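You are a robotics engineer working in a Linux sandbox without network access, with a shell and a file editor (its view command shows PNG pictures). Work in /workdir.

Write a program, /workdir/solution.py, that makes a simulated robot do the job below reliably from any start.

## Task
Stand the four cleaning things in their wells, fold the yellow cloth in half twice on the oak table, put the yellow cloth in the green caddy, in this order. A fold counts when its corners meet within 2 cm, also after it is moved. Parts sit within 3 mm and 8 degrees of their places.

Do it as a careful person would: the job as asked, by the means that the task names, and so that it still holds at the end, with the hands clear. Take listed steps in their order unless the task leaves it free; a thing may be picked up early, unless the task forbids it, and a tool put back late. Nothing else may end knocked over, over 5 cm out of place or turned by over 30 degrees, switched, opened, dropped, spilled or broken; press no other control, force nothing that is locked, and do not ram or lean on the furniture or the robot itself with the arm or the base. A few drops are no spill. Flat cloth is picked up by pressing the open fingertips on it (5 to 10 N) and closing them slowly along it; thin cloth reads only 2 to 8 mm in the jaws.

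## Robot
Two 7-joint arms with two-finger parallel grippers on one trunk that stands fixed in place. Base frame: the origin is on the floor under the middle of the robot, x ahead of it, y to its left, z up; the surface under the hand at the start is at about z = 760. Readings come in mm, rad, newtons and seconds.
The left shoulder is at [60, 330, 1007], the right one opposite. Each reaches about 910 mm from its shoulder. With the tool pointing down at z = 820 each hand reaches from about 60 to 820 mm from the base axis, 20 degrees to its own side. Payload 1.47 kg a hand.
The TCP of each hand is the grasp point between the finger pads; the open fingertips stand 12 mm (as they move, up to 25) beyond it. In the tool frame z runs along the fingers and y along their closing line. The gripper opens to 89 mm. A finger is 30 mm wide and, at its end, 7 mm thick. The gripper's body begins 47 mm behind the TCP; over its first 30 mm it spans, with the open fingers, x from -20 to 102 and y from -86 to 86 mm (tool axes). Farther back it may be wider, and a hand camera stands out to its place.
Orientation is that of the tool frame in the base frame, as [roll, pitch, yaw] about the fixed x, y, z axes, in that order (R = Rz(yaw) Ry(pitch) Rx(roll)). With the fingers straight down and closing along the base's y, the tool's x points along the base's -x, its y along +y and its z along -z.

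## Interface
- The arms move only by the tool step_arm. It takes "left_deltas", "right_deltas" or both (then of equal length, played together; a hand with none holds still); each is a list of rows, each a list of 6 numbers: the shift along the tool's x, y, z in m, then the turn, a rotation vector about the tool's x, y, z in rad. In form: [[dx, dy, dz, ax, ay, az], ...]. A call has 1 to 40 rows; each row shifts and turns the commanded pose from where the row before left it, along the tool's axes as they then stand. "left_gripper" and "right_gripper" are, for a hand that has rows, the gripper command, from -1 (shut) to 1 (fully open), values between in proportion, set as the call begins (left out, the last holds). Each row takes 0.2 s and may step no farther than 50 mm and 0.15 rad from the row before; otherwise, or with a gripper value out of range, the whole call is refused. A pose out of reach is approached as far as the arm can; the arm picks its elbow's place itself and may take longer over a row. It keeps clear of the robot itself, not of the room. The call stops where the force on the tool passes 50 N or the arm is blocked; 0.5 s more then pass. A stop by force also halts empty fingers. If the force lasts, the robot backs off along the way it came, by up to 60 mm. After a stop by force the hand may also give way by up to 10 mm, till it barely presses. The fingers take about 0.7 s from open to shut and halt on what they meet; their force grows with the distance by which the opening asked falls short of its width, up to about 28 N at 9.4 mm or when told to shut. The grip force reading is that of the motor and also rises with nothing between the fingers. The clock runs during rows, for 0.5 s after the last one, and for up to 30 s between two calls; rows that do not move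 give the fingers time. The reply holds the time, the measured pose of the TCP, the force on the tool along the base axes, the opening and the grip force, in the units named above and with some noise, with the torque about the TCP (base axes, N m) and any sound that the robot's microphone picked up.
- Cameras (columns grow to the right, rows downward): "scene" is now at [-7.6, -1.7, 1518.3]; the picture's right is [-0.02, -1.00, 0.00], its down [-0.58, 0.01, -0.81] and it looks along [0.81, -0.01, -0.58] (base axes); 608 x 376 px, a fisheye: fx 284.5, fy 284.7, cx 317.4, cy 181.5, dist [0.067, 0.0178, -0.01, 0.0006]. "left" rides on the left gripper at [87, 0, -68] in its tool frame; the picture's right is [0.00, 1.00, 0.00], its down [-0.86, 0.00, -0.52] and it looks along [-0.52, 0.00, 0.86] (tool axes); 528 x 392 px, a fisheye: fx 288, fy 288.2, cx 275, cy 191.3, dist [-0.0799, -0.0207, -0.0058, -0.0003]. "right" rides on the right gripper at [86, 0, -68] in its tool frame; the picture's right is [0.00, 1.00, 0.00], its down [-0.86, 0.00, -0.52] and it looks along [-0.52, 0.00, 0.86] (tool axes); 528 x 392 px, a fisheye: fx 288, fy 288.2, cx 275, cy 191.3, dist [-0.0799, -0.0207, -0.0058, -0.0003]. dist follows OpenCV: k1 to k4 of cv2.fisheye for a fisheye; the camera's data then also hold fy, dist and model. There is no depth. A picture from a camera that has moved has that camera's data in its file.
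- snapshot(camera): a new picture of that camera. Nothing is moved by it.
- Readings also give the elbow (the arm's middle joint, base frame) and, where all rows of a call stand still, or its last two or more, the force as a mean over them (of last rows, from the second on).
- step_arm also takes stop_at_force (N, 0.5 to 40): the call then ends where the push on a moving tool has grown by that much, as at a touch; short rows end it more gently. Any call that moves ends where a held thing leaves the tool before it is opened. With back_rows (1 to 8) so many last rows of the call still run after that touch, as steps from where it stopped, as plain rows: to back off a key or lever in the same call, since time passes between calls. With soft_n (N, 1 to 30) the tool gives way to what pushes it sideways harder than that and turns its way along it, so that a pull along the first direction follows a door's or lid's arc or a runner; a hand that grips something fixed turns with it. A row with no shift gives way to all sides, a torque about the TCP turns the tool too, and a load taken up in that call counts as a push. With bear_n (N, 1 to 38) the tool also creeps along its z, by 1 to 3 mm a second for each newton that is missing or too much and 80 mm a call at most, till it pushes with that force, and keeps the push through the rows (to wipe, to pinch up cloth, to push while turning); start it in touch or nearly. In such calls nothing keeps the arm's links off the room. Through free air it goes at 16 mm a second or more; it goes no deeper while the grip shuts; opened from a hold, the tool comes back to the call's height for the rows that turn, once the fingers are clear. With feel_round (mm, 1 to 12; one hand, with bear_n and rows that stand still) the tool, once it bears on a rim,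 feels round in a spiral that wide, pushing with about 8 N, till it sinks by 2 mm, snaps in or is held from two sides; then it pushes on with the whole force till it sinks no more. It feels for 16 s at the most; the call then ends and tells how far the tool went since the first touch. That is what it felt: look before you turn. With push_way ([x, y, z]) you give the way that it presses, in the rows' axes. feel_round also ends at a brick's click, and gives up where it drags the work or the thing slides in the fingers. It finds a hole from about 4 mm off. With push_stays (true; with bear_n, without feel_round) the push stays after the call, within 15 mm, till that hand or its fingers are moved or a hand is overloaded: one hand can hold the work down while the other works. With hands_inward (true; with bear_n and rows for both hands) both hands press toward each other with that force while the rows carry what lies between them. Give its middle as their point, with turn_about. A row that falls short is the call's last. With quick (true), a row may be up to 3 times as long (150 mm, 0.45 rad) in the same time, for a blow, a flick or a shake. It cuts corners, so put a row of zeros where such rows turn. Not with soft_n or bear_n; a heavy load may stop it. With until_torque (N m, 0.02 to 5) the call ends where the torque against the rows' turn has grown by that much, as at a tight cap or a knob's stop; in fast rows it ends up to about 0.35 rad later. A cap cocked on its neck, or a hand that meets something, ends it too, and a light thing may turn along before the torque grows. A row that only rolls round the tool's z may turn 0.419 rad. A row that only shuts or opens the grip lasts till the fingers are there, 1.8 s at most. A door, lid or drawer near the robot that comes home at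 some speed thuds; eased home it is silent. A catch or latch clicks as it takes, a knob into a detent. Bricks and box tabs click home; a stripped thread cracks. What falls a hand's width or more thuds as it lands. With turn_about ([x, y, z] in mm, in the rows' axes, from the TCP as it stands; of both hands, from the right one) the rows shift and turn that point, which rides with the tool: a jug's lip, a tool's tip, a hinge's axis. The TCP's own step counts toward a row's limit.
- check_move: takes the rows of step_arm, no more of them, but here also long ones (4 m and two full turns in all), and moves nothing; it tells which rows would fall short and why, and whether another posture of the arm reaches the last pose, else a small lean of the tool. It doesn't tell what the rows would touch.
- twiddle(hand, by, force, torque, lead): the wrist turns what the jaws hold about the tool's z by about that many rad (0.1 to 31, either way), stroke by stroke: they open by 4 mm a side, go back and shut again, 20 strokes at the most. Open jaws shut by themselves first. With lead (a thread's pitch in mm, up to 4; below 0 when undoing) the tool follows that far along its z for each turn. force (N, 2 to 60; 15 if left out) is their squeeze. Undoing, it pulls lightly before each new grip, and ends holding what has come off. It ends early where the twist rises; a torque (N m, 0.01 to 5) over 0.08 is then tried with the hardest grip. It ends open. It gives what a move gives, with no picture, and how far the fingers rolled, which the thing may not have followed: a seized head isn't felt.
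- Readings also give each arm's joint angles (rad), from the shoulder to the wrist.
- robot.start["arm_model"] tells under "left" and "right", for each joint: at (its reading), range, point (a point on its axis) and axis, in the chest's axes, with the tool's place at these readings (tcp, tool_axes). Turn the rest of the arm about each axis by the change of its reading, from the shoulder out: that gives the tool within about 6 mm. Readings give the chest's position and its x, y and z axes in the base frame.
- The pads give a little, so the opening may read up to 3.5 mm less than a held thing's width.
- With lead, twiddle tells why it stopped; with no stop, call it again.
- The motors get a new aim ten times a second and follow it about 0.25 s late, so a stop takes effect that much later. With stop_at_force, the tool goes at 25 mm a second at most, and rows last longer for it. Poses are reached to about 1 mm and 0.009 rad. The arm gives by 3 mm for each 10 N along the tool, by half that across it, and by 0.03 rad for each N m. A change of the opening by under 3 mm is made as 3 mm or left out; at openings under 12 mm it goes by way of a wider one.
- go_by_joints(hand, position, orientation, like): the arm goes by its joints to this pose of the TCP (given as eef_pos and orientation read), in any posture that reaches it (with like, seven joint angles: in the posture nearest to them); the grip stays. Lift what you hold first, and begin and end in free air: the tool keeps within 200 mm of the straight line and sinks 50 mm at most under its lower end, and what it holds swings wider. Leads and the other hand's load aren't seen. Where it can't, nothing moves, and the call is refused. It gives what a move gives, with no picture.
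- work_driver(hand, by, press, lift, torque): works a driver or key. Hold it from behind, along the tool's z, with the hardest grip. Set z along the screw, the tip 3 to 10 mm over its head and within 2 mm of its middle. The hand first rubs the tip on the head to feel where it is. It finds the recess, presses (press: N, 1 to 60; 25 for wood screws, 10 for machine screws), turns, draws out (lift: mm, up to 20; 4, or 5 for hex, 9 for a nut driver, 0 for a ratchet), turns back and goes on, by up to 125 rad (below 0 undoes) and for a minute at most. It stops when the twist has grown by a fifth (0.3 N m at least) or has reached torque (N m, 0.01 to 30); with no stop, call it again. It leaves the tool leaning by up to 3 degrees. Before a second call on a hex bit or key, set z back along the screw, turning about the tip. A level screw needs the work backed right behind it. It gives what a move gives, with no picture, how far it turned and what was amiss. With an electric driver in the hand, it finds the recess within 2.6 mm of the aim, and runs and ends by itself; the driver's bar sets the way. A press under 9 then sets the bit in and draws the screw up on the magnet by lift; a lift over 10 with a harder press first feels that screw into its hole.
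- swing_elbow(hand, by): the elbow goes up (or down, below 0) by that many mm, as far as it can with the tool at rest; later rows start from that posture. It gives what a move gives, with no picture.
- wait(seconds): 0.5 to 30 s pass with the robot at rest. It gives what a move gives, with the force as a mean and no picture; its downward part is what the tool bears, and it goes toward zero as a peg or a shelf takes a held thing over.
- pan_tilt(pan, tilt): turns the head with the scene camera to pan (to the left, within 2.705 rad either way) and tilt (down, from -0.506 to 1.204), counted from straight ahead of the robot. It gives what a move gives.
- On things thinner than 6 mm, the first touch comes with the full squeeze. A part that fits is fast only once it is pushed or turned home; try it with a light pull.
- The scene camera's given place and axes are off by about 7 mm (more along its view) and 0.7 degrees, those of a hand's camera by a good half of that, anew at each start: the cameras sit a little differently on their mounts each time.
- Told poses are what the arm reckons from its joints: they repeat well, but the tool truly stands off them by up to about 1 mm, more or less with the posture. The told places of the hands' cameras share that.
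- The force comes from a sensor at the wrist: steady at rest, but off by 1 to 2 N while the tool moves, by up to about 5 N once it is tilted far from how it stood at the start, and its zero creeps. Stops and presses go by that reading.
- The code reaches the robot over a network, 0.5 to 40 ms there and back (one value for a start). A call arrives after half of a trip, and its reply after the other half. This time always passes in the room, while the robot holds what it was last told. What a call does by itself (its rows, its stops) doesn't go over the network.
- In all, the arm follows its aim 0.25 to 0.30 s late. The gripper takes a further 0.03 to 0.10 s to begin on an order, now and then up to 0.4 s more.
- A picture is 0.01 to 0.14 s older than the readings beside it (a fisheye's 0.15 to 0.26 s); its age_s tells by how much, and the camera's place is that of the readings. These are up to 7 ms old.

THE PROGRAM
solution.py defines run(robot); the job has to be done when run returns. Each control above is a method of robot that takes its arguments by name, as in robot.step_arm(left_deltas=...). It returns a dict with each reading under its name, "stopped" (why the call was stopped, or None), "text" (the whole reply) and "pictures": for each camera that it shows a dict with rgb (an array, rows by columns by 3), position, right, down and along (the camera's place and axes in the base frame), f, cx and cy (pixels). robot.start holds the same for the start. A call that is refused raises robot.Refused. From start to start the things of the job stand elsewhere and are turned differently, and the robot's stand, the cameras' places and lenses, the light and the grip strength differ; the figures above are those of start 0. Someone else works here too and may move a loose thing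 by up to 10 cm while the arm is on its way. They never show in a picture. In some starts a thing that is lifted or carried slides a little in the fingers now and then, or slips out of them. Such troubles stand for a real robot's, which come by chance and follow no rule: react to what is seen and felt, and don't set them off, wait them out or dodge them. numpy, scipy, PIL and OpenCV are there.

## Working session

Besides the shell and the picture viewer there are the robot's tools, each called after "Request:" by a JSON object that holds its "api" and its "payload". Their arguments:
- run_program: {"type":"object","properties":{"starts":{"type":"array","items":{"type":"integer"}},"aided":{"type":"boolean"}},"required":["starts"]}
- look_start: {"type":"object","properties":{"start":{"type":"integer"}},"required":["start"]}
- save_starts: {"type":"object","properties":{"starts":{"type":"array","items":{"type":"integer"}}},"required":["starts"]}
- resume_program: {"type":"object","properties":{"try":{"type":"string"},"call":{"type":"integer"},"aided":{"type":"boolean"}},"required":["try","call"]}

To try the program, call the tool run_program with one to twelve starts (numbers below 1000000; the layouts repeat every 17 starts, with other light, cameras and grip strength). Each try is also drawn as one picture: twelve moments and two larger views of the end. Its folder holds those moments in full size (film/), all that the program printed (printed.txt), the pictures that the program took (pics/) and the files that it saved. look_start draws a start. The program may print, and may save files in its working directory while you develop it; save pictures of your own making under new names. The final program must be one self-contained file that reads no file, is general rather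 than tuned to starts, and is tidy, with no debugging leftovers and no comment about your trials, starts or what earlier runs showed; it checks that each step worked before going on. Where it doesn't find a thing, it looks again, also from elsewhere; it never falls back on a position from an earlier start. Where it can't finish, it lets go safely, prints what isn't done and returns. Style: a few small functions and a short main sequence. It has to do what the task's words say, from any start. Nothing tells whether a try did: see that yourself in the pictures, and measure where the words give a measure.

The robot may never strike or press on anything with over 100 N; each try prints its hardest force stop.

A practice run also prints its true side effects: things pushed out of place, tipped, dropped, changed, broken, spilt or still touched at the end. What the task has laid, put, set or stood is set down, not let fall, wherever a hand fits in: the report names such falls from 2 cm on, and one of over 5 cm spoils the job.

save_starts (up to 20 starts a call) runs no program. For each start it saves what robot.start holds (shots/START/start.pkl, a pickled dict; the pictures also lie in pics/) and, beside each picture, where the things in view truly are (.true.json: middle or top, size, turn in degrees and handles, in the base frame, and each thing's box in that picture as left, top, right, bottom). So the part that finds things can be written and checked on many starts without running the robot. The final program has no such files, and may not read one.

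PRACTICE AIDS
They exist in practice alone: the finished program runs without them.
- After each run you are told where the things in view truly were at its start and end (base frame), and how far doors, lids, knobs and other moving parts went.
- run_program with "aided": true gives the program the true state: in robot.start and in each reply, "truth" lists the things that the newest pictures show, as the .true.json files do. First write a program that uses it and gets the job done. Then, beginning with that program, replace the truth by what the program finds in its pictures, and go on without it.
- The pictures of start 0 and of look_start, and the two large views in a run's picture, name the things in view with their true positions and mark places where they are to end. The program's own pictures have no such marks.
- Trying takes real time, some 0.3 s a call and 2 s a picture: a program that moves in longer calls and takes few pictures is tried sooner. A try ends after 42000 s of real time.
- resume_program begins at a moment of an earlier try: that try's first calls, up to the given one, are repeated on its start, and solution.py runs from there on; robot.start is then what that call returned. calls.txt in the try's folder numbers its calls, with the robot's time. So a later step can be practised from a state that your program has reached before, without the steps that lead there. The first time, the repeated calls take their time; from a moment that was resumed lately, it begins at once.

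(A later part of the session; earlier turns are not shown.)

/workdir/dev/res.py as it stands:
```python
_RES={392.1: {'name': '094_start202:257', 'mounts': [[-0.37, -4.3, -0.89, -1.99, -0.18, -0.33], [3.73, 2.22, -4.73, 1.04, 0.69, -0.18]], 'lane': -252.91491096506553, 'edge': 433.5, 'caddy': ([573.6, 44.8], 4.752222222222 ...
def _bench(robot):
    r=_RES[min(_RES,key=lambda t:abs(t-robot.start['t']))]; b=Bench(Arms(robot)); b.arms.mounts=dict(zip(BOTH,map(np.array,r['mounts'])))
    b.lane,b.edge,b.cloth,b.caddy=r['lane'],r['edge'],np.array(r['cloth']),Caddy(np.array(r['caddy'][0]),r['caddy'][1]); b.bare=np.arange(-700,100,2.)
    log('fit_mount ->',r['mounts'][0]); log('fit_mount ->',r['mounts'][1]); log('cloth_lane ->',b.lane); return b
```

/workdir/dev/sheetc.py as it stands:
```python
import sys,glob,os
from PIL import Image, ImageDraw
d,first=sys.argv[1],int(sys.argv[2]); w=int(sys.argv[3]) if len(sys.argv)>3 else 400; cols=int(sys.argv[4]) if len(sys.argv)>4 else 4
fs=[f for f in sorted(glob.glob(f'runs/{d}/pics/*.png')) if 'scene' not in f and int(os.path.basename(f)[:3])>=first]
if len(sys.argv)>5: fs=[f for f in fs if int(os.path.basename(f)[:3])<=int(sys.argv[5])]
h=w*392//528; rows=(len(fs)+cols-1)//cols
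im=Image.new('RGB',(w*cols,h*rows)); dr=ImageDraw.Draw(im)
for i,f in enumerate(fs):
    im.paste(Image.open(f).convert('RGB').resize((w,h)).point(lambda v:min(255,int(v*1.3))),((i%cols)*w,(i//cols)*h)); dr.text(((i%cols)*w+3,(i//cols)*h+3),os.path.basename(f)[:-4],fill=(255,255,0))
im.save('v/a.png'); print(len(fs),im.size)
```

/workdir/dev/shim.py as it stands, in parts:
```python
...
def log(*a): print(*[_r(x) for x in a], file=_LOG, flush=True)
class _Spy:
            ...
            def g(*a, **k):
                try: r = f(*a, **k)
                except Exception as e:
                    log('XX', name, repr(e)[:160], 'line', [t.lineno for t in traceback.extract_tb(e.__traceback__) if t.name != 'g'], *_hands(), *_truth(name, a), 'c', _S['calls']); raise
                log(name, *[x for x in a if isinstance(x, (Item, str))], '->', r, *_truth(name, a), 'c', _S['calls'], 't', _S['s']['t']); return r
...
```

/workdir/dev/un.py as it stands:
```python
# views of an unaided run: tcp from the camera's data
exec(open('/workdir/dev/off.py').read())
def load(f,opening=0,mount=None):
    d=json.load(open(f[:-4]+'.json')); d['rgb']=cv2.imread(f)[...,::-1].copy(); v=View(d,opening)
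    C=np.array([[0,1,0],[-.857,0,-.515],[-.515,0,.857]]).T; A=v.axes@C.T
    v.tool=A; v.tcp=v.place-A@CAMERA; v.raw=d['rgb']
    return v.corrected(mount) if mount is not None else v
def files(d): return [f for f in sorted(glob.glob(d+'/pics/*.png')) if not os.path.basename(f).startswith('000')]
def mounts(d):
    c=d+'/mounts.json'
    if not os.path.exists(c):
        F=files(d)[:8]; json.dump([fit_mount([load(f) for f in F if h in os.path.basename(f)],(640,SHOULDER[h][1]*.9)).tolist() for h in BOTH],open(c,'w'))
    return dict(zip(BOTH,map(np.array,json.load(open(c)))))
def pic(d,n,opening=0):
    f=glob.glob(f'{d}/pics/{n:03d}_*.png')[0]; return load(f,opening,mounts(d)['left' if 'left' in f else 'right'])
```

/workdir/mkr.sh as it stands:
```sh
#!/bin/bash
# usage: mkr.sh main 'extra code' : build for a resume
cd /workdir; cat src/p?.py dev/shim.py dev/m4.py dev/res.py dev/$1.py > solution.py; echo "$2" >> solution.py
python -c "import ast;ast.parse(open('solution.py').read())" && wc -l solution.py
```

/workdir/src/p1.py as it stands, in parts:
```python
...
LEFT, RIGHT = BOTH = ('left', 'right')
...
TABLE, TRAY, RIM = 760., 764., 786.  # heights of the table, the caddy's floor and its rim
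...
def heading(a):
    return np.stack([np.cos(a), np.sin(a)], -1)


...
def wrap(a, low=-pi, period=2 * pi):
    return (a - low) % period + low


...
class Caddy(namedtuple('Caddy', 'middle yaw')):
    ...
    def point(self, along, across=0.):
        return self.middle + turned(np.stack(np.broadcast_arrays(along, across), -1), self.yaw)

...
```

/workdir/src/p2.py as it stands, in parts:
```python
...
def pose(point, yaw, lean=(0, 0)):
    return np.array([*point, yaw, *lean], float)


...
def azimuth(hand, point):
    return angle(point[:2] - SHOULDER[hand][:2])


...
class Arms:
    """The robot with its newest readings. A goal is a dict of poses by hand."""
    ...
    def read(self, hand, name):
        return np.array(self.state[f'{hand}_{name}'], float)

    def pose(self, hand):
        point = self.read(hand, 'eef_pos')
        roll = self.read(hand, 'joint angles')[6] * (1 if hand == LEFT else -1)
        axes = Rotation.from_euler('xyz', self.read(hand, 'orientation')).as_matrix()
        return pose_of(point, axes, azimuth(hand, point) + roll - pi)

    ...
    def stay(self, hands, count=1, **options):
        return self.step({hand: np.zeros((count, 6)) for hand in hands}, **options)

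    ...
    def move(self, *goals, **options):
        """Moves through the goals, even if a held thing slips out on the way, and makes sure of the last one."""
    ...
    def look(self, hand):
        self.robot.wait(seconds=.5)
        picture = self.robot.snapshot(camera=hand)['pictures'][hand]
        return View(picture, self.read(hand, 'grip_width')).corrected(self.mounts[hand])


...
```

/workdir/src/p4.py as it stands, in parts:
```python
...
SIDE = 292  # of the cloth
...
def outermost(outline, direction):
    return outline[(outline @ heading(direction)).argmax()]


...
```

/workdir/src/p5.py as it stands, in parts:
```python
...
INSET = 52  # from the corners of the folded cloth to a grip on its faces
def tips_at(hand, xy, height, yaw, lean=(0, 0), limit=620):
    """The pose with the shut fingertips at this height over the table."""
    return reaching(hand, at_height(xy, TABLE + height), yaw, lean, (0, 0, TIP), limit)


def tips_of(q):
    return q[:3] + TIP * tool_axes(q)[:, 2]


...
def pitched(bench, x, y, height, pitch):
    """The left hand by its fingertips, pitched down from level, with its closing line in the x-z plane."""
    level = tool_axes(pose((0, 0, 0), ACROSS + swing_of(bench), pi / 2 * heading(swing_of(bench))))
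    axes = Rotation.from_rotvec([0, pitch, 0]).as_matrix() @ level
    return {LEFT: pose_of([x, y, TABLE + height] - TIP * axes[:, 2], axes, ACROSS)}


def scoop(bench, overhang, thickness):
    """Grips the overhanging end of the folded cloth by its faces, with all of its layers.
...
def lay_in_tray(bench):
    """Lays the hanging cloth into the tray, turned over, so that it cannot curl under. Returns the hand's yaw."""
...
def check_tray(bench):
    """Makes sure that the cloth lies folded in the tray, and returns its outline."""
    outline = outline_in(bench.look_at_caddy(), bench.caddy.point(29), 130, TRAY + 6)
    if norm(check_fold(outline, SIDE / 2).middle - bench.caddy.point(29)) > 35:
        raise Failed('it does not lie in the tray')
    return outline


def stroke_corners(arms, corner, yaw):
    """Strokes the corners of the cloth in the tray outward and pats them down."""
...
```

```bash
cd /workdir && python3 dev/mkres2.py 094_start202:231 094_start204:232 094_start202:205 094_start204:205 | cut -c1-60 ; grep snapshot runs/094_start202/calls.txt | tail -14 | tr '\n' ';'; cat > dev/r14.py <<'E'
def _say(s):
    T=np.array(_T['yellow cloth']['own_corners'],float); a=_S['s']
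    log('  @',s,'tips',tips_of(Arms.pose(_B.arms,LEFT)).round().astype(int).tolist(),'w',a['left_grip_width'],'c1',T[1].astype(int).tolist(),'2/3/0',(T[[2,3,0]]-T[1]).astype(int).tolist(),'max',round(float(norm(T[:,None]-T,axis=2).max())))
_mv3=Arms.move
def _move3(self,*g,**o):
    if LEFT in g[0] and len(g)>1 and o.get('stride') in (18,25):
        for x in g: r=_mv3(self,x,**o); _say('step')
        return r
    r=_mv3(self,*g,**o)
    if LEFT in g[0]: _say(traceback.extract_stack()[-2].name)
    return r
def _body(robot):
    global _B
    _B=bench=_bench(robot); Arms.move=_move3; _say('start')
    x, y, _ = scoop(bench, 23, 3.8)
    bench.arms.move(*(pitched(bench, x + on, y, height, pitch)
                      for on, height, pitch in ((5, 60, .7), (35, 130, 1.2), (55, 200, 1.4))), stride=25)
    yaw = lay_in_tray(bench)
    stroke_corners(bench.arms, outermost(check_tray(bench), yaw - pi / 4), yaw)
    check_tray(bench)
E
./mkr.sh r14 ''
```

```text
345.0 {'name': '094_start202:231', 'mounts': [[-0.37, -4.3, 
346.7 {'name': '094_start204:232', 'mounts': [[0.03, 0.29, 1
304.8 {'name': '094_start202:205', 'mounts': [[-0.37, -4.3, 
301.3 {'name': '094_start204:205', 'mounts': [[0.03, 0.29, 1
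176 263.1 s snapshot;178 264.1 s snapshot;196 287.5 s snapshot;204 302.1 s snapshot;213 317.6 s snapshot;221 330.2 s snapshot;224 332.0 s snapshot;231 345.0 s snapshot;249 379.2 s snapshot;257 392.1 s snapshot;260 394.8 s snapshot;270 412.1 s snapshot;277 434.2 s snapshot;284 454.7 s snapshot;1505 solution.py
```

Request:
{"api": "resume_program", "payload": {"try": "094_start204", "call": 232, "aided": true}}

```text
start 204: the program ran to its end; ended at 423 s after 46 calls; force stops 0; side effects: none; picture: runs/095_start204/film.png
truly, at the start (base frame, mm): green caddy middle [556.0, 246.0, 773.0], turned -87.0 degrees; screen spray middle [718.0, 230.0, 818.0], turned 180.0 degrees; alcohol bottle middle [601.0, 478.0, 805.0], turned -126.0 degrees; swab tube middle [761.0, 455.0, 804.0], turned 131.0 degrees; lens brush middle [615.0, 419.0, 805.0], turned -114.0 degrees; yellow cloth middle [586.0, -190.0, 775.0], its own corners [[614.0, -122.0, 767.0], [551.0, -170.0, 761.0], [543.0, -313.0, 761.0], [700.0, -167.0, 762.0]], 27% lying open; green caddy top [557.0, 217.0, 764.0], turned -87.0 degrees; fan tester switch middle [755.0, 58.0, 788.0], turned to -9.0 degrees (shut -9.0, open 9.0); fan tester middle [791.0, 50.0, 776.0], turned -90.0 degrees
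truly, at the end (base frame, mm): green caddy middle [557.0, 246.0, 773.0], turned -88.0 degrees; screen spray middle [619.0, 343.0, 822.0], turned -168.0 degrees; alcohol bottle middle [563.0, 340.0, 809.0], turned -142.0 degrees; swab tube middle [516.0, 339.0, 808.0], turned 123.0 degrees; lens brush middle [475.0, 336.0, 809.0], turned -36.0 degrees; yellow cloth middle [560.0, 216.0, 770.0], its own corners [[496.0, 144.0, 765.0], [504.0, 149.0, 774.0], [495.0, 139.0, 769.0], [496.0, 145.0, 767.0]], 24% lying open; green caddy top [558.0, 217.0, 764.0], turned -88.0 degrees; cover screw middle [615.0, -638.0, 799.0], turned -94.0 degrees; cover screw middle [655.0, -641.0, 799.0], turned -94.0 degrees; brick cover middle [630.0, -715.0, 797.0], turned -94.0 degrees; cross screwdriver middle [505.0, -730.0, 775.0], turned -88.0 degrees; grey power brick middle [630.0, -715.0, 777.0], turned -94.0 degrees; cover screw middle [605.0, -790.0, 799.0], turned -94.0 degrees; cover screw middle [644.0, -792.0, 799.0], turned -94.0 degrees; parts dish middle [765.0, -490.0, 770.0], turned -90.0 degrees; mains connector middle [765.0, 173.0, 767.0], turned 0.0 degrees
truly, parts that move: fan tester switch turns from -9 (shut) to 9 (open) degrees: -9 at the start, -9 to -9 on the way, -9 at the end; load switch turns from -9 (shut) to 9 (open) degrees: -9 at the start, -9 to -9 on the way, -9 at the end; current dial turns from 0 (shut) to 240 (open) degrees: -0 at the start, -0 to -0 on the way, -0 at the end; blower rotor turns from 0 (shut) to 360 (open) degrees: 0 at the start, 0 to 0 on the way, 0 at the end
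```

```bash
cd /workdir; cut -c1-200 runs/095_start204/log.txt
```

```text
fit_mount -> [0.03, 0.29, 1.78, 0.6, 2.09, 2.99]
fit_mount -> [-1.39, -0.15, 3.69, 1.35, 1.92, -1.03]
cloth_lane -> -206.0
  @ start tips [470, 130, 976] w 35.7 c1 [420, -78, 759] 2/3/0 [[-7, 8, 1], [-1, 2, 4], [2, 0, 8]] max 14
square_up -> [413.0, -70.1] T [[422, -78, 767], [420, -78, 759], [413, -70, 760], [419, -76, 763]] gaps [5, 11, 8, 9] max 14 0.25 c 3 t 348.5
  @ scoop tips [414, -63, 936] w 49.5 c1 [420, -78, 759] 2/3/0 [[-7, 8, 1], [-1, 2, 4], [2, 0, 8]] max 14
  @ scoop tips [436, -123, 758] w 49.5 c1 [420, -78, 759] 2/3/0 [[-7, 8, 1], [-1, 2, 4], [2, 0, 8]] max 14
  @ scoop tips [438, -121, 782] w 49.5 c1 [420, -78, 761] 2/3/0 [[-7, 8, 1], [-1, 1, 3], [2, 0, 5]] max 13
   shut 4.5 28.3
scoop -> [438.0, -122.1, 27.0] T [[430, -77, 786], [424, -80, 776], [418, -72, 778], [426, -77, 785]] gaps [4, 10, 12, 12] max 15 0.24 w 4.5 0.0 c 9 t 361.6
  @ step tips [443, -123, 821] w 4.5 c1 [428, -81, 822] 2/3/0 [[-6, 8, 4], [4, 2, 7], [9, 2, 8]] max 17
  @ step tips [474, -122, 890] w 4.5 c1 [464, -79, 899] 2/3/0 [[0, 9, 6], [5, 2, 3], [9, 1, 1]] max 13
  @ step tips [494, -122, 960] w 4.5 c1 [486, -79, 971] 2/3/0 [[2, 9, 6], [6, 2, 2], [11, 1, 0]] max 13
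   lay [557.0, 246.0] -88.0 [0.4, 0.1, 0.0]
  @ lay_in_tray tips [435, 84, 1044] w 4.5 c1 [428, 127, 1056] 2/3/0 [[4, 9, 6], [8, 2, 2], [12, 0, -1]] max 14
   follow False [-1.8, -2.6] 0.01
   lay [557.0, 246.0] -88.0 [0.1, 0.2, -0.2]
  @ lay_in_tray tips [621, 196, 1045] w 4.5 c1 [627, 157, 1058] 2/3/0 [[-5, -11, 4], [-6, -6, -2], [-7, -7, -4]] max 13
   lay [557.0, 246.0] -88.0 [-0.1, 0.3, 0.9]
  @ step tips [623, 196, 934] w 4.5 c1 [629, 157, 948] 2/3/0 [[-5, -11, 4], [-6, -6, -3], [-7, -7, -5]] max 13
   lay [557.0, 246.0] -88.0 [0.5, 0.0, 0.0]
  @ step tips [623, 197, 882] w 4.5 c1 [627, 157, 896] 2/3/0 [[-7, -11, 2], [-6, -6, -4], [-7, -8, -6]] max 13
   lay [557.0, 246.0] -88.0 [0.6, 0.3, -0.4]
  @ step tips [593, 195, 854] w 4.5 c1 [593, 155, 868] 2/3/0 [[-6, -11, 2], [-4, -5, -5], [-4, -7, -7]] max 13
   lay [557.0, 246.0] -88.0 [0.9, 0.2, -0.6]
  @ step tips [562, 193, 826] w 4.5 c1 [561, 154, 840] 2/3/0 [[-8, -11, -1], [-6, -6, -7], [-8, -8, -11]] max 16
   lay [557.0, 246.0] -88.0 [0.8, 0.0, -0.6]
  @ step tips [535, 193, 800] w 4.5 c1 [534, 154, 815] 2/3/0 [[-7, -11, 0], [-6, -6, -7], [-13, -7, -13]] max 20
   lay [557.0, 246.0] -88.0 [1.9, 0.1, 4.3]
  @ step tips [516, 191, 779] w 4.5 c1 [515, 151, 793] 2/3/0 [[-4, -11, 2], [-6, -5, -6], [-10, -6, -12]] max 17
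   lay [557.0, 246.0] -88.0 [0.4, 0.1, -0.3]
  @ lay_in_tray tips [489, 191, 931] w 22.5 c1 [504, 149, 774] 2/3/0 [[-9, -10, -5], [-8, -4, -7], [-8, -5, -9]] max 14
  @ look_down tips [555, 288, 991] w 0.0 c1 [504, 149, 774] 2/3/0 [[-9, -10, -5], [-8, -4, -7], [-8, -5, -9]] max 14
   follow False [-1.6, -2.4] 0.01
check_fold -> [[560.3, 216.3], 0.04, [142.2, 156.7]] c 39 t 402.7
check_tray -> . T [[496, 144, 765], [504, 149, 774], [495, 139, 769], [496, 145, 767]] gaps [2, 14, 13, 6] max 14 0.24 c 39 t 402.7
  @ stroke_corners tips [528, 182, 904] w 0.0 c1 [504, 149, 774] 2/3/0 [[-9, -10, -5], [-8, -4, -7], [-8, -5, -9]] max 14
  @ stroke_corners tips [505, 156, 774] w 0.0 c1 [504, 149, 773] 2/3/0 [[-9, -10, -4], [-8, -4, -6], [-8, -5, -8]] max 14
  @ lift tips [505, 157, 909] w 0.0 c1 [504, 149, 774] 2/3/0 [[-9, -10, -5], [-8, -4, -7], [-8, -5, -9]] max 14
  @ look_down tips [557, 288, 990] w 0.0 c1 [504, 149, 774] 2/3/0 [[-9, -10, -5], [-8, -4, -7], [-8, -5, -9]] max 14
   follow False [-0.56, -2.16] 0.02
check_fold -> [[561.0, 216.4], 0.03, [142.9, 157.3]] c 46 t 422.8
check_tray -> . T [[496, 144, 765], [504, 149, 774], [495, 139, 769], [496, 145, 767]] gaps [2, 14, 13, 6] max 14 0.24 c 46 t 422.8
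END t 422.8 wall 887
```

```bash
cd /workdir && sed -i 's/if LEFT in g\[0\] and len(g)>1 and o.get(.stride.) in (18,25):/if LEFT in g[0] and len(g)>1 and o.get("stride") in _SPLIT:/' dev/r14.py && ./mkr.sh r14 '_SPLIT=()'
```

```text
1505 solution.py
```

Request:
{"api": "resume_program", "payload": {"try": "094_start204", "call": 232, "aided": true}}

```text
start 204: the program ran to its end; ended at 411 s after 29 calls; force stops 0; side effects: none; picture: runs/096_start204/film.png
truly, at the start (base frame, mm): green caddy middle [556.0, 246.0, 773.0], turned -87.0 degrees; screen spray middle [718.0, 230.0, 818.0], turned 180.0 degrees; alcohol bottle middle [601.0, 478.0, 805.0], turned -126.0 degrees; swab tube middle [761.0, 455.0, 804.0], turned 131.0 degrees; lens brush middle [615.0, 419.0, 805.0], turned -114.0 degrees; yellow cloth middle [586.0, -190.0, 775.0], its own corners [[614.0, -122.0, 767.0], [551.0, -170.0, 761.0], [543.0, -313.0, 761.0], [700.0, -167.0, 762.0]], 27% lying open; green caddy top [557.0, 217.0, 764.0], turned -87.0 degrees; fan tester switch middle [755.0, 58.0, 788.0], turned to -9.0 degrees (shut -9.0, open 9.0); fan tester middle [791.0, 50.0, 776.0], turned -90.0 degrees
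truly, at the end (base frame, mm): green caddy middle [557.0, 246.0, 773.0], turned -88.0 degrees; screen spray middle [619.0, 343.0, 822.0], turned -168.0 degrees; alcohol bottle middle [563.0, 340.0, 809.0], turned -142.0 degrees; swab tube middle [516.0, 339.0, 808.0], turned 123.0 degrees; lens brush middle [475.0, 336.0, 809.0], turned -36.0 degrees; yellow cloth middle [560.0, 219.0, 771.0], its own corners [[498.0, 146.0, 766.0], [508.0, 146.0, 773.0], [498.0, 140.0, 770.0], [499.0, 147.0, 768.0]], 24% lying open; green caddy top [558.0, 217.0, 764.0], turned -88.0 degrees; cover screw middle [615.0, -638.0, 799.0], turned -94.0 degrees; cover screw middle [655.0, -641.0, 799.0], turned -94.0 degrees; brick cover middle [630.0, -715.0, 797.0], turned -94.0 degrees; cross screwdriver middle [505.0, -730.0, 775.0], turned -88.0 degrees; grey power brick middle [630.0, -715.0, 777.0], turned -94.0 degrees; cover screw middle [605.0, -790.0, 799.0], turned -94.0 degrees; cover screw middle [644.0, -792.0, 799.0], turned -94.0 degrees; parts dish middle [765.0, -490.0, 770.0], turned -90.0 degrees; mains connector middle [765.0, 173.0, 767.0], turned 0.0 degrees
truly, parts that move: fan tester switch turns from -9 (shut) to 9 (open) degrees: -9 at the start, -9 to -9 on the way, -9 at the end; current dial turns from 0 (shut) to 240 (open) degrees: -0 at the start, -0 to -0 on the way, -0 at the end
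```

```bash
cd /workdir; grep "@\|END" runs/096_start204/log.txt | cut -c1-200 | tail -n +5
```

```text
  @ _body tips [493, -122, 960] w 4.5 c1 [485, -79, 971] 2/3/0 [[2, 9, 5], [6, 2, 1], [13, -1, 0]] max 16
  @ lay_in_tray tips [436, 84, 1046] w 4.5 c1 [431, 128, 1058] 2/3/0 [[6, 9, 5], [7, 1, 0], [14, -2, -1]] max 15
  @ lay_in_tray tips [623, 196, 1044] w 4.5 c1 [629, 155, 1055] 2/3/0 [[-7, -11, 3], [-7, -3, -3], [-8, -6, -4]] max 13
  @ lay_in_tray tips [517, 192, 778] w 4.5 c1 [516, 151, 791] 2/3/0 [[-13, -8, -7], [-9, -2, -11], [-17, 0, -17]] max 24
  @ lay_in_tray tips [488, 192, 931] w 22.5 c1 [509, 146, 773] 2/3/0 [[-11, -6, -3], [-10, 1, -5], [-11, 0, -7]] max 13
  @ look_down tips [555, 288, 991] w 0.0 c1 [509, 146, 773] 2/3/0 [[-11, -6, -3], [-10, 1, -5], [-11, 0, -7]] max 13
  @ stroke_corners tips [531, 181, 904] w 0.0 c1 [509, 146, 773] 2/3/0 [[-11, -6, -3], [-10, 1, -5], [-11, 0, -7]] max 13
  @ stroke_corners tips [508, 156, 776] w 0.0 c1 [509, 146, 773] 2/3/0 [[-11, -6, -3], [-10, 1, -5], [-11, 0, -7]] max 13
  @ lift tips [508, 156, 909] w 0.0 c1 [508, 146, 773] 2/3/0 [[-10, -6, -3], [-9, 1, -5], [-10, 0, -7]] max 12
  @ look_down tips [556, 288, 991] w 0.0 c1 [508, 146, 773] 2/3/0 [[-10, -6, -3], [-9, 1, -5], [-10, 0, -7]] max 12
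END t 410.7 wall 147
```

```bash
cd /workdir && sed -n 241,258p runs/094_start204/calls.txt | tr '\n' ';'; python3 dev/mkres2.py 094_start204:244 094_start202:272 | cut -c1-60; cat > dev/r15.py <<'E'
exec(open('/workdir/dev/r14.py').read()) if False else None
def _body(robot):
    global _B
    _B=bench=_bench(robot); arms=bench.arms; Arms.move=_move3; _say('start')
    tray = bench.caddy.point(29); yaw = wrap(bench.caddy.yaw, azimuth(LEFT, tray) - pi - .4, pi)
    def laying(on, height, lean):
        way = heading(yaw - pi / 2)
        return {LEFT: tips_at(LEFT, tray + on * way + (SIDE / 4 - INSET) * heading(yaw), TRAY - TABLE + height, yaw, -lean * way, 640)}
    arms.look(LEFT); arms.stay([LEFT], opening=22); _say('opened'); arms.look(LEFT)
    arms.move(laying(57, 26, .35), laying(69, 55, .35), laying(69, 170, .2), stride=15)
    stroke_corners(bench.arms, outermost(check_tray(bench), yaw - pi / 4), yaw)
    check_tray(bench)
E
sed -i 1d dev/r15.py; cat dev/r14.py dev/r15.py > dev/r15a.py; ./mkr.sh r15a '_SPLIT=()'
```

```text
241 365.9 s wait;242 365.9 s snapshot;243 372.1 s step_arm;244 376.8 s step_arm;245 378.7 s step_arm;246 381.9 s step_arm;247 387.6 s step_arm;248 388.6 s wait;249 388.6 s snapshot;250 394.9 s step_arm;251 398.6 s step_arm;252 400.2 s step_arm;253 402.1 s step_arm;254 407.9 s step_arm;255 408.9 s wait;256 408.9 s snapshot;376.8 {'name': '094_start204:244', 'mounts': [[0.03, 0.29, 1
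423.2 {'name': '094_start202:272', 'mounts': [[-0.37, -4.3, 
1516 solution.py
```

Request:
{"api": "resume_program", "payload": {"try": "094_start204", "call": 244, "aided": true}}

```text
start 204: the program ran to its end; ended at 411 s after 16 calls; force stops 0; side effects: none; picture: runs/097_start204/film.png
truly, at the start (base frame, mm): green caddy middle [556.0, 246.0, 773.0], turned -87.0 degrees; screen spray middle [718.0, 230.0, 818.0], turned 180.0 degrees; alcohol bottle middle [601.0, 478.0, 805.0], turned -126.0 degrees; swab tube middle [761.0, 455.0, 804.0], turned 131.0 degrees; lens brush middle [615.0, 419.0, 805.0], turned -114.0 degrees; yellow cloth middle [586.0, -190.0, 775.0], its own corners [[614.0, -122.0, 767.0], [551.0, -170.0, 761.0], [543.0, -313.0, 761.0], [700.0, -167.0, 762.0]], 27% lying open; green caddy top [557.0, 217.0, 764.0], turned -87.0 degrees; fan tester switch middle [755.0, 58.0, 788.0], turned to -9.0 degrees (shut -9.0, open 9.0); fan tester middle [791.0, 50.0, 776.0], turned -90.0 degrees
truly, at the end (base frame, mm): green caddy middle [557.0, 246.0, 773.0], turned -88.0 degrees; screen spray middle [619.0, 343.0, 822.0], turned -168.0 degrees; alcohol bottle middle [563.0, 340.0, 809.0], turned -142.0 degrees; swab tube middle [516.0, 339.0, 808.0], turned 123.0 degrees; lens brush middle [475.0, 336.0, 809.0], turned -36.0 degrees; yellow cloth middle [554.0, 215.0, 772.0], its own corners [[484.0, 151.0, 765.0], [503.0, 138.0, 772.0], [491.0, 137.0, 770.0], [494.0, 144.0, 769.0]], 24% lying open; green caddy top [558.0, 217.0, 764.0], turned -88.0 degrees; cover screw middle [615.0, -638.0, 799.0], turned -94.0 degrees; cover screw middle [655.0, -641.0, 799.0], turned -94.0 degrees;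 brick cover middle [630.0, -715.0, 797.0], turned -94.0 degrees; cross screwdriver middle [505.0, -730.0, 775.0], turned -88.0 degrees; grey power brick middle [630.0, -715.0, 777.0], turned -94.0 degrees; cover screw middle [605.0, -790.0, 799.0], turned -94.0 degrees; cover screw middle [644.0, -792.0, 799.0], turned -94.0 degrees; parts dish middle [765.0, -490.0, 770.0], turned -90.0 degrees; mains connector middle [765.0, 173.0, 767.0], turned 0.0 degrees
truly, parts that move: fan tester switch turns from -9 (shut) to 9 (open) degrees: -9 at the start, -9 to -9 on the way, -9 at the end; current dial turns from 0 (shut) to 240 (open) degrees: -0 at the start, -0 to -0 on the way, -0 at the end
```

```bash
cd /workdir; grep "@\|END" runs/097_start204/log.txt | cut -c1-200; python3 dev/sheetc.py 097_start204 1 528 2
```

```text
  @ start tips [516, 191, 779] w 4.5 c1 [515, 148, 791] 2/3/0 [[-10, -9, -1], [-10, -2, -9], [-21, 3, -11]] max 24
  @ opened tips [516, 190, 780] w 22.5 c1 [511, 144, 782] 2/3/0 [[-14, -5, 4], [-13, 2, 0], [-22, 6, -8]] max 24
  @ _body tips [489, 192, 931] w 22.5 c1 [507, 144, 777] 2/3/0 [[-13, -5, 1], [-11, 2, 0], [-19, 6, -9]] max 22
  @ look_down tips [556, 287, 991] w 0.0 c1 [507, 144, 777] 2/3/0 [[-13, -5, 1], [-11, 2, 0], [-19, 6, -9]] max 22
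  @ stroke_corners tips [523, 179, 903] w 0.0 c1 [507, 144, 777] 2/3/0 [[-13, -5, 1], [-11, 2, 0], [-19, 6, -9]] max 22
  @ stroke_corners tips [501, 153, 776] w 0.0 c1 [503, 138, 772] 2/3/0 [[-12, -1, 0], [-9, 6, -2], [-19, 13, -7]] max 24
  @ lift tips [501, 154, 910] w 0.0 c1 [503, 138, 772] 2/3/0 [[-12, -1, -2], [-9, 6, -3], [-19, 13, -7]] max 24
  @ look_down tips [555, 288, 991] w 0.0 c1 [503, 138, 772] 2/3/0 [[-12, -1, -2], [-9, 6, -3], [-19, 13, -7]] max 24
END t 410.9 wall 157
4 (1056, 784)
```

View /workdir/v/a.png

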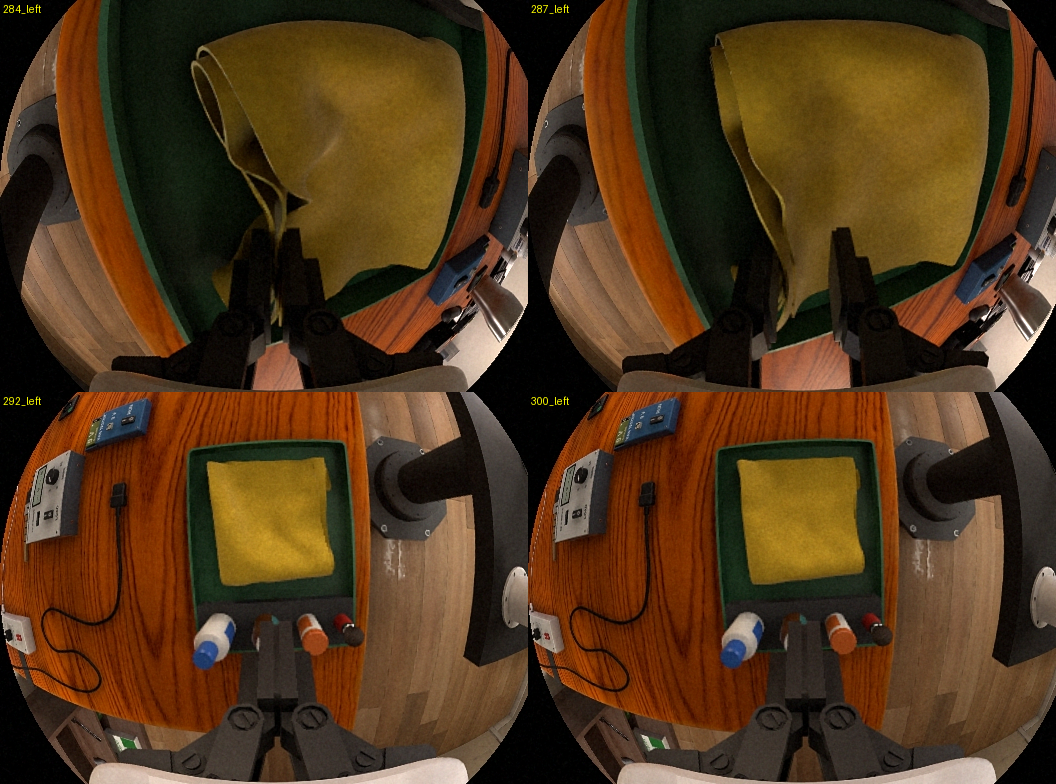

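Request:
{"api": "resume_program", "payload": {"try": "094_start202", "call": 272, "aided": true}}

```text
start 202: the program ran to its end; ended at 457 s after 16 calls; force stops 0; side effects: none; picture: runs/098_start202/film.png
truly, at the start (base frame, mm): green caddy middle [571.0, 46.0, 773.0], turned -87.0 degrees; screen spray middle [623.0, 341.0, 818.0], turned 77.0 degrees; alcohol bottle middle [567.0, 255.0, 805.0], turned 153.0 degrees; swab tube middle [761.0, 267.0, 804.0], turned -140.0 degrees; lens brush middle [802.0, 322.0, 805.0], turned -115.0 degrees; yellow cloth middle [579.0, -235.0, 776.0], its own corners [[555.0, -160.0, 761.0], [535.0, -248.0, 761.0], [624.0, -363.0, 761.0], [650.0, -136.0, 761.0]], 29% lying open; green caddy top [573.0, 17.0, 764.0], turned -87.0 degrees
truly, at the end (base frame, mm): green caddy middle [573.0, 46.0, 773.0], turned -88.0 degrees; screen spray middle [635.0, 142.0, 822.0], turned 75.0 degrees; alcohol bottle middle [581.0, 140.0, 809.0], turned -132.0 degrees; swab tube middle [533.0, 137.0, 808.0], turned -131.0 degrees; lens brush middle [492.0, 137.0, 809.0], turned 168.0 degrees; yellow cloth middle [564.0, 13.0, 771.0], its own corners [[491.0, -47.0, 765.0], [508.0, -62.0, 771.0], [502.0, -64.0, 770.0], [503.0, -59.0, 768.0]], 24% lying open; oak table top [970.0, -420.0, 760.0], turned -90.0 degrees; green caddy top [574.0, 17.0, 764.0], turned -88.0 degrees; cover screw middle [615.0, -738.0, 799.0], turned -94.0 degrees; cover screw middle [655.0, -741.0, 799.0], turned -94.0 degrees; mains connector middle [765.0, 73.0, 767.0], turned 0.0 degrees; fan tester switch middle [755.0, -42.0, 788.0], turned to -9.0 degrees (shut -9.0, open 9.0); parts dish middle [765.0,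 -590.0, 770.0], turned -90.0 degrees; brick cover middle [630.0, -815.0, 797.0], turned -94.0 degrees; cross screwdriver middle [505.0, -830.0, 775.0], turned -88.0 degrees; fan tester middle [790.0, -50.0, 776.0], turned -90.0 degrees
truly, parts that move: load switch turns from -9 (shut) to 9 (open) degrees: -9 at the start, -9 to -9 on the way, -9 at the end; fan tester switch turns from -9 (shut) to 9 (open) degrees: -9 at the start, -9 to -9 on the way, -9 at the end; current dial turns from 0 (shut) to 240 (open) degrees: -0 at the start, -0 to -0 on the way, -0 at the end; blower rotor turns from 0 (shut) to 360 (open) degrees: 0 at the start, 0 to 0 on the way, 0 at the end
```

```bash
cd /workdir; grep "@\|END" runs/098_start202/log.txt | cut -c1-200; python3 dev/sheetc.py 098_start202 1 528 2; ./mkr.sh r14 '_SPLIT=(18,25)'
```

```text
  @ start tips [534, -9, 778] w 4.9 c1 [528, -46, 800] 2/3/0 [[-6, -8, 4], [-9, -7, -7], [-19, -2, -9]] max 21
  @ opened tips [532, -8, 775] w 21.7 c1 [519, -52, 789] 2/3/0 [[-5, -7, 4], [-9, -1, -4], [-23, 10, -6]] max 27
  @ _body tips [506, -7, 934] w 21.7 c1 [512, -53, 779] 2/3/0 [[-8, -5, -1], [-8, 0, -4], [-14, 4, -10]] max 18
  @ look_down tips [573, 88, 992] w 0.0 c1 [512, -53, 779] 2/3/0 [[-8, -5, -1], [-8, 0, -4], [-14, 4, -10]] max 18
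  @ stroke_corners tips [536, -17, 904] w 0.0 c1 [512, -53, 779] 2/3/0 [[-8, -5, -1], [-8, 0, -4], [-14, 4, -10]] max 18
  @ stroke_corners tips [512, -42, 774] w 0.0 c1 [508, -62, 772] 2/3/0 [[-6, -2, 0], [-5, 3, -4], [-17, 14, -7]] max 23
  @ lift tips [511, -42, 907] w 0.0 c1 [508, -62, 771] 2/3/0 [[-6, -2, -1], [-5, 3, -3], [-17, 15, -6]] max 23
  @ look_down tips [572, 88, 991] w 0.0 c1 [508, -62, 771] 2/3/0 [[-6, -2, -1], [-5, 3, -3], [-17, 15, -6]] max 23
END t 456.8 wall 857
4 (1056, 784)
1505 solution.py
```

View /workdir/v/a.png

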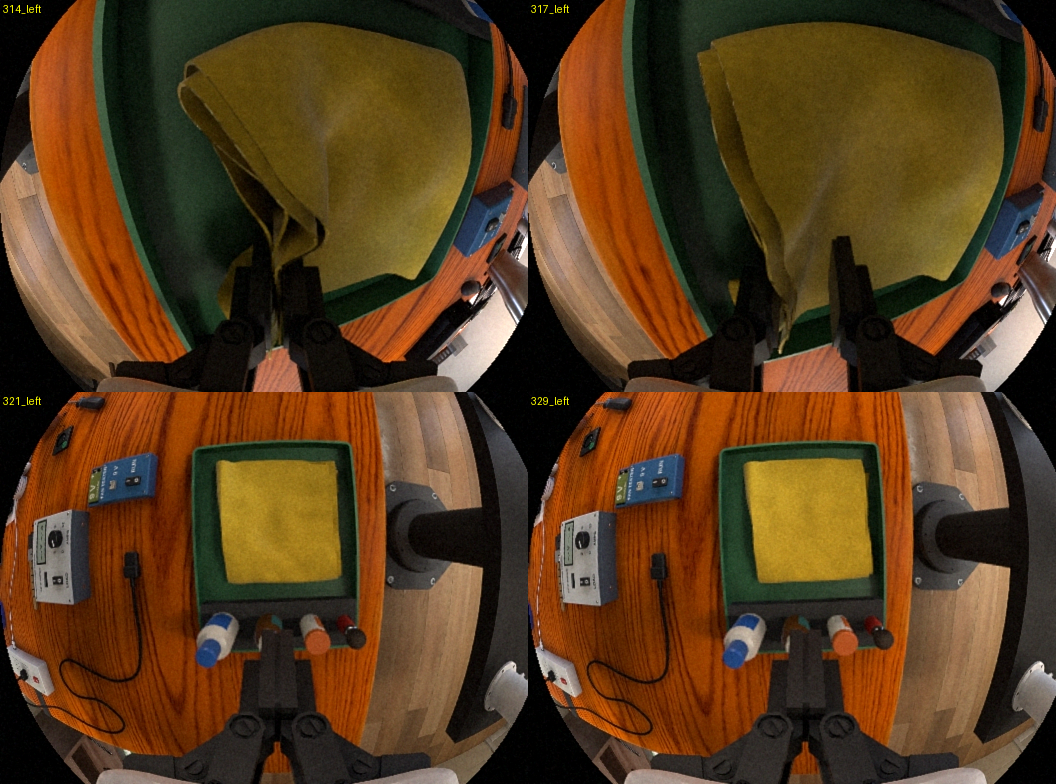

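Request:
{"api": "resume_program", "payload": {"try": "094_start202", "call": 231, "aided": true}}

```text
start 202: the program ran to its end; ended at 473 s after 74 calls; force stops 0; side effects: none; picture: runs/099_start202/film.png
truly, at the start (base frame, mm): green caddy middle [571.0, 46.0, 773.0], turned -87.0 degrees; screen spray middle [623.0, 341.0, 818.0], turned 77.0 degrees; alcohol bottle middle [567.0, 255.0, 805.0], turned 153.0 degrees; swab tube middle [761.0, 267.0, 804.0], turned -140.0 degrees; lens brush middle [802.0, 322.0, 805.0], turned -115.0 degrees; yellow cloth middle [579.0, -235.0, 776.0], its own corners [[555.0, -160.0, 761.0], [535.0, -248.0, 761.0], [624.0, -363.0, 761.0], [650.0, -136.0, 761.0]], 29% lying open; green caddy top [573.0, 17.0, 764.0], turned -87.0 degrees
truly, at the end (base frame, mm): green caddy middle [573.0, 46.0, 773.0], turned -88.0 degrees; screen spray middle [635.0, 142.0, 822.0], turned 75.0 degrees; alcohol bottle middle [581.0, 140.0, 809.0], turned -132.0 degrees; swab tube middle [533.0, 137.0, 808.0], turned -131.0 degrees; lens brush middle [492.0, 137.0, 809.0], turned 168.0 degrees; yellow cloth middle [570.0, 15.0, 773.0], its own corners [[506.0, -52.0, 765.0], [513.0, -51.0, 773.0], [503.0, -56.0, 769.0], [507.0, -54.0, 767.0]], 24% lying open; oak table top [970.0, -420.0, 760.0], turned -90.0 degrees; green caddy top [574.0, 17.0, 764.0], turned -88.0 degrees; cover screw middle [615.0, -738.0, 799.0], turned -94.0 degrees; cover screw middle [655.0, -741.0, 799.0], turned -94.0 degrees; mains connector middle [765.0, 73.0, 767.0], turned 0.0 degrees; fan tester switch middle [755.0, -42.0, 788.0], turned to -9.0 degrees (shut -9.0, open 9.0); parts dish middle [765.0,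 -590.0, 770.0], turned -90.0 degrees; brick cover middle [630.0, -815.0, 797.0], turned -94.0 degrees; cross screwdriver middle [505.0, -830.0, 775.0], turned -88.0 degrees; fan tester middle [790.0, -50.0, 776.0], turned -90.0 degrees
truly, parts that move: load switch turns from -9 (shut) to 9 (open) degrees: -9 at the start, -9 to -9 on the way, -9 at the end; fan tester switch turns from -9 (shut) to 9 (open) degrees: -9 at the start, -9 to -9 on the way, -9 at the end; current dial turns from 0 (shut) to 240 (open) degrees: -0 at the start, -0 to -0 on the way, -0 at the end; blower rotor turns from 0 (shut) to 360 (open) degrees: 0 at the start, 0 to 0 on the way, 0 at the end
```

```bash
cd /workdir; grep "@\|END\|shut\|square" runs/099_start202/log.txt | cut -c1-200
```

```text
  @ start tips [470, 130, 975] w 35.7 c1 [425, -122, 761] 2/3/0 [[-6, 6, 1], [-1, 2, 4], [1, 1, 7]] max 10
square_up -> [419.6, -113.6] T [[426, -121, 768], [425, -122, 761], [419, -116, 762], [424, -120, 765]] gaps [4, 9, 7, 7] max 10 0.25 c 3 t 346.8
  @ scoop tips [412, -105, 937] w 49.7 c1 [425, -122, 761] 2/3/0 [[-6, 6, 1], [-1, 2, 4], [1, 1, 7]] max 10
  @ scoop tips [437, -167, 756] w 49.7 c1 [425, -122, 761] 2/3/0 [[-6, 6, 1], [-1, 2, 4], [1, 1, 7]] max 10
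  @ scoop tips [437, -166, 781] w 49.7 c1 [425, -122, 761] 2/3/0 [[-7, 6, 1], [-1, 2, 3], [1, 2, 6]] max 10
   shut 3.8 27.7
  @ scoop tips [413, -106, 935] w 50.0 c1 [426, -121, 761] 2/3/0 [[-6, 6, 1], [0, 3, 3], [1, 1, 7]] max 10
  @ park tips [471, 130, 976] w 50.0 c1 [426, -121, 761] 2/3/0 [[-6, 6, 1], [0, 3, 3], [1, 1, 7]] max 10
square_up -> [409.6, -112.4] T [[413, -119, 767], [415, -120, 753], [410, -114, 752], [414, -117, 760]] gaps [7, 8, 14, 9] max 16 0.24 c 31 t 396.4
  @ scoop tips [411, -103, 935] w 50.0 c1 [415, -120, 753] 2/3/0 [[-5, 6, -1], [-1, 3, 7], [-2, 1, 14]] max 16
  @ scoop tips [435, -165, 756] w 50.0 c1 [415, -120, 753] 2/3/0 [[-5, 6, -1], [-1, 3, 7], [-2, 1, 14]] max 16
  @ scoop tips [437, -164, 782] w 50.0 c1 [412, -120, 761] 2/3/0 [[-6, 5, 0], [1, 2, 5], [2, 1, 9]] max 13
   shut 4.5 28.1
  @ step tips [442, -165, 821] w 4.5 c1 [425, -122, 828] 2/3/0 [[-5, 5, 3], [4, 4, 5], [7, 2, 8]] max 13
  @ step tips [472, -164, 890] w 4.5 c1 [461, -122, 904] 2/3/0 [[-3, 7, 6], [6, 4, 3], [10, 1, 4]] max 14
  @ step tips [492, -165, 960] w 4.5 c1 [485, -122, 977] 2/3/0 [[-1, 7, 6], [6, 4, 1], [11, 1, 1]] max 14
  @ lay_in_tray tips [454, -115, 1045] w 4.5 c1 [450, -73, 1066] 2/3/0 [[1, 6, 7], [7, 3, 1], [10, 0, -1]] max 13
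  @ lay_in_tray tips [641, -2, 1046] w 4.5 c1 [643, -39, 1070] 2/3/0 [[-2, -6, 6], [-7, -5, -2], [-10, -8, -4]] max 13
  @ step tips [641, -3, 934] w 4.5 c1 [646, -41, 955] 2/3/0 [[-1, -7, 6], [-7, -5, -1], [-11, -8, -3]] max 14
  @ step tips [641, -3, 882] w 4.5 c1 [642, -41, 903] 2/3/0 [[-3, -7, 6], [-7, -5, -2], [-8, -8, -4]] max 12
  @ step tips [612, -3, 854] w 3.8 c1 [608, -41, 875] 2/3/0 [[-5, -8, 5], [-7, -5, -4], [-7, -9, -7]] max 13
  @ step tips [579, -6, 826] w 3.8 c1 [574, -44, 847] 2/3/0 [[-6, -7, 4], [-7, -5, -6], [-7, -9, -9]] max 15
  @ step tips [553, -5, 800] w 3.8 c1 [548, -44, 821] 2/3/0 [[-5, -7, 5], [-7, -4, -5], [-13, -6, -13]] max 20
  @ step tips [534, -8, 778] w 4.9 c1 [531, -46, 800] 2/3/0 [[-6, -7, 4], [-8, -5, -6], [-21, -2, -16]] max 26
  @ lay_in_tray tips [507, -8, 931] w 21.7 c1 [513, -51, 776] 2/3/0 [[-10, -5, -6], [-5, -3, -10], [-6, -1, -11]] max 13
  @ look_down tips [573, 89, 991] w 0.0 c1 [513, -51, 776] 2/3/0 [[-10, -5, -6], [-5, -3, -10], [-6, -1, -11]] max 13
  @ stroke_corners tips [538, -13, 904] w 0.0 c1 [513, -51, 776] 2/3/0 [[-10, -5, -6], [-5, -3, -10], [-6, -1, -11]] max 13
  @ stroke_corners tips [516, -40, 776] w 0.0 c1 [513, -51, 773] 2/3/0 [[-10, -5, -4], [-5, -3, -7], [-6, -1, -8]] max 12
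  @ lift tips [516, -40, 907] w 0.0 c1 [513, -51, 773] 2/3/0 [[-10, -5, -4], [-6, -3, -6], [-7, -1, -8]] max 12
  @ look_down tips [573, 89, 991] w 0.0 c1 [513, -51, 773] 2/3/0 [[-10, -5, -4], [-6, -3, -6], [-7, -1, -8]] max 12
END t 472.9 wall 1090
```

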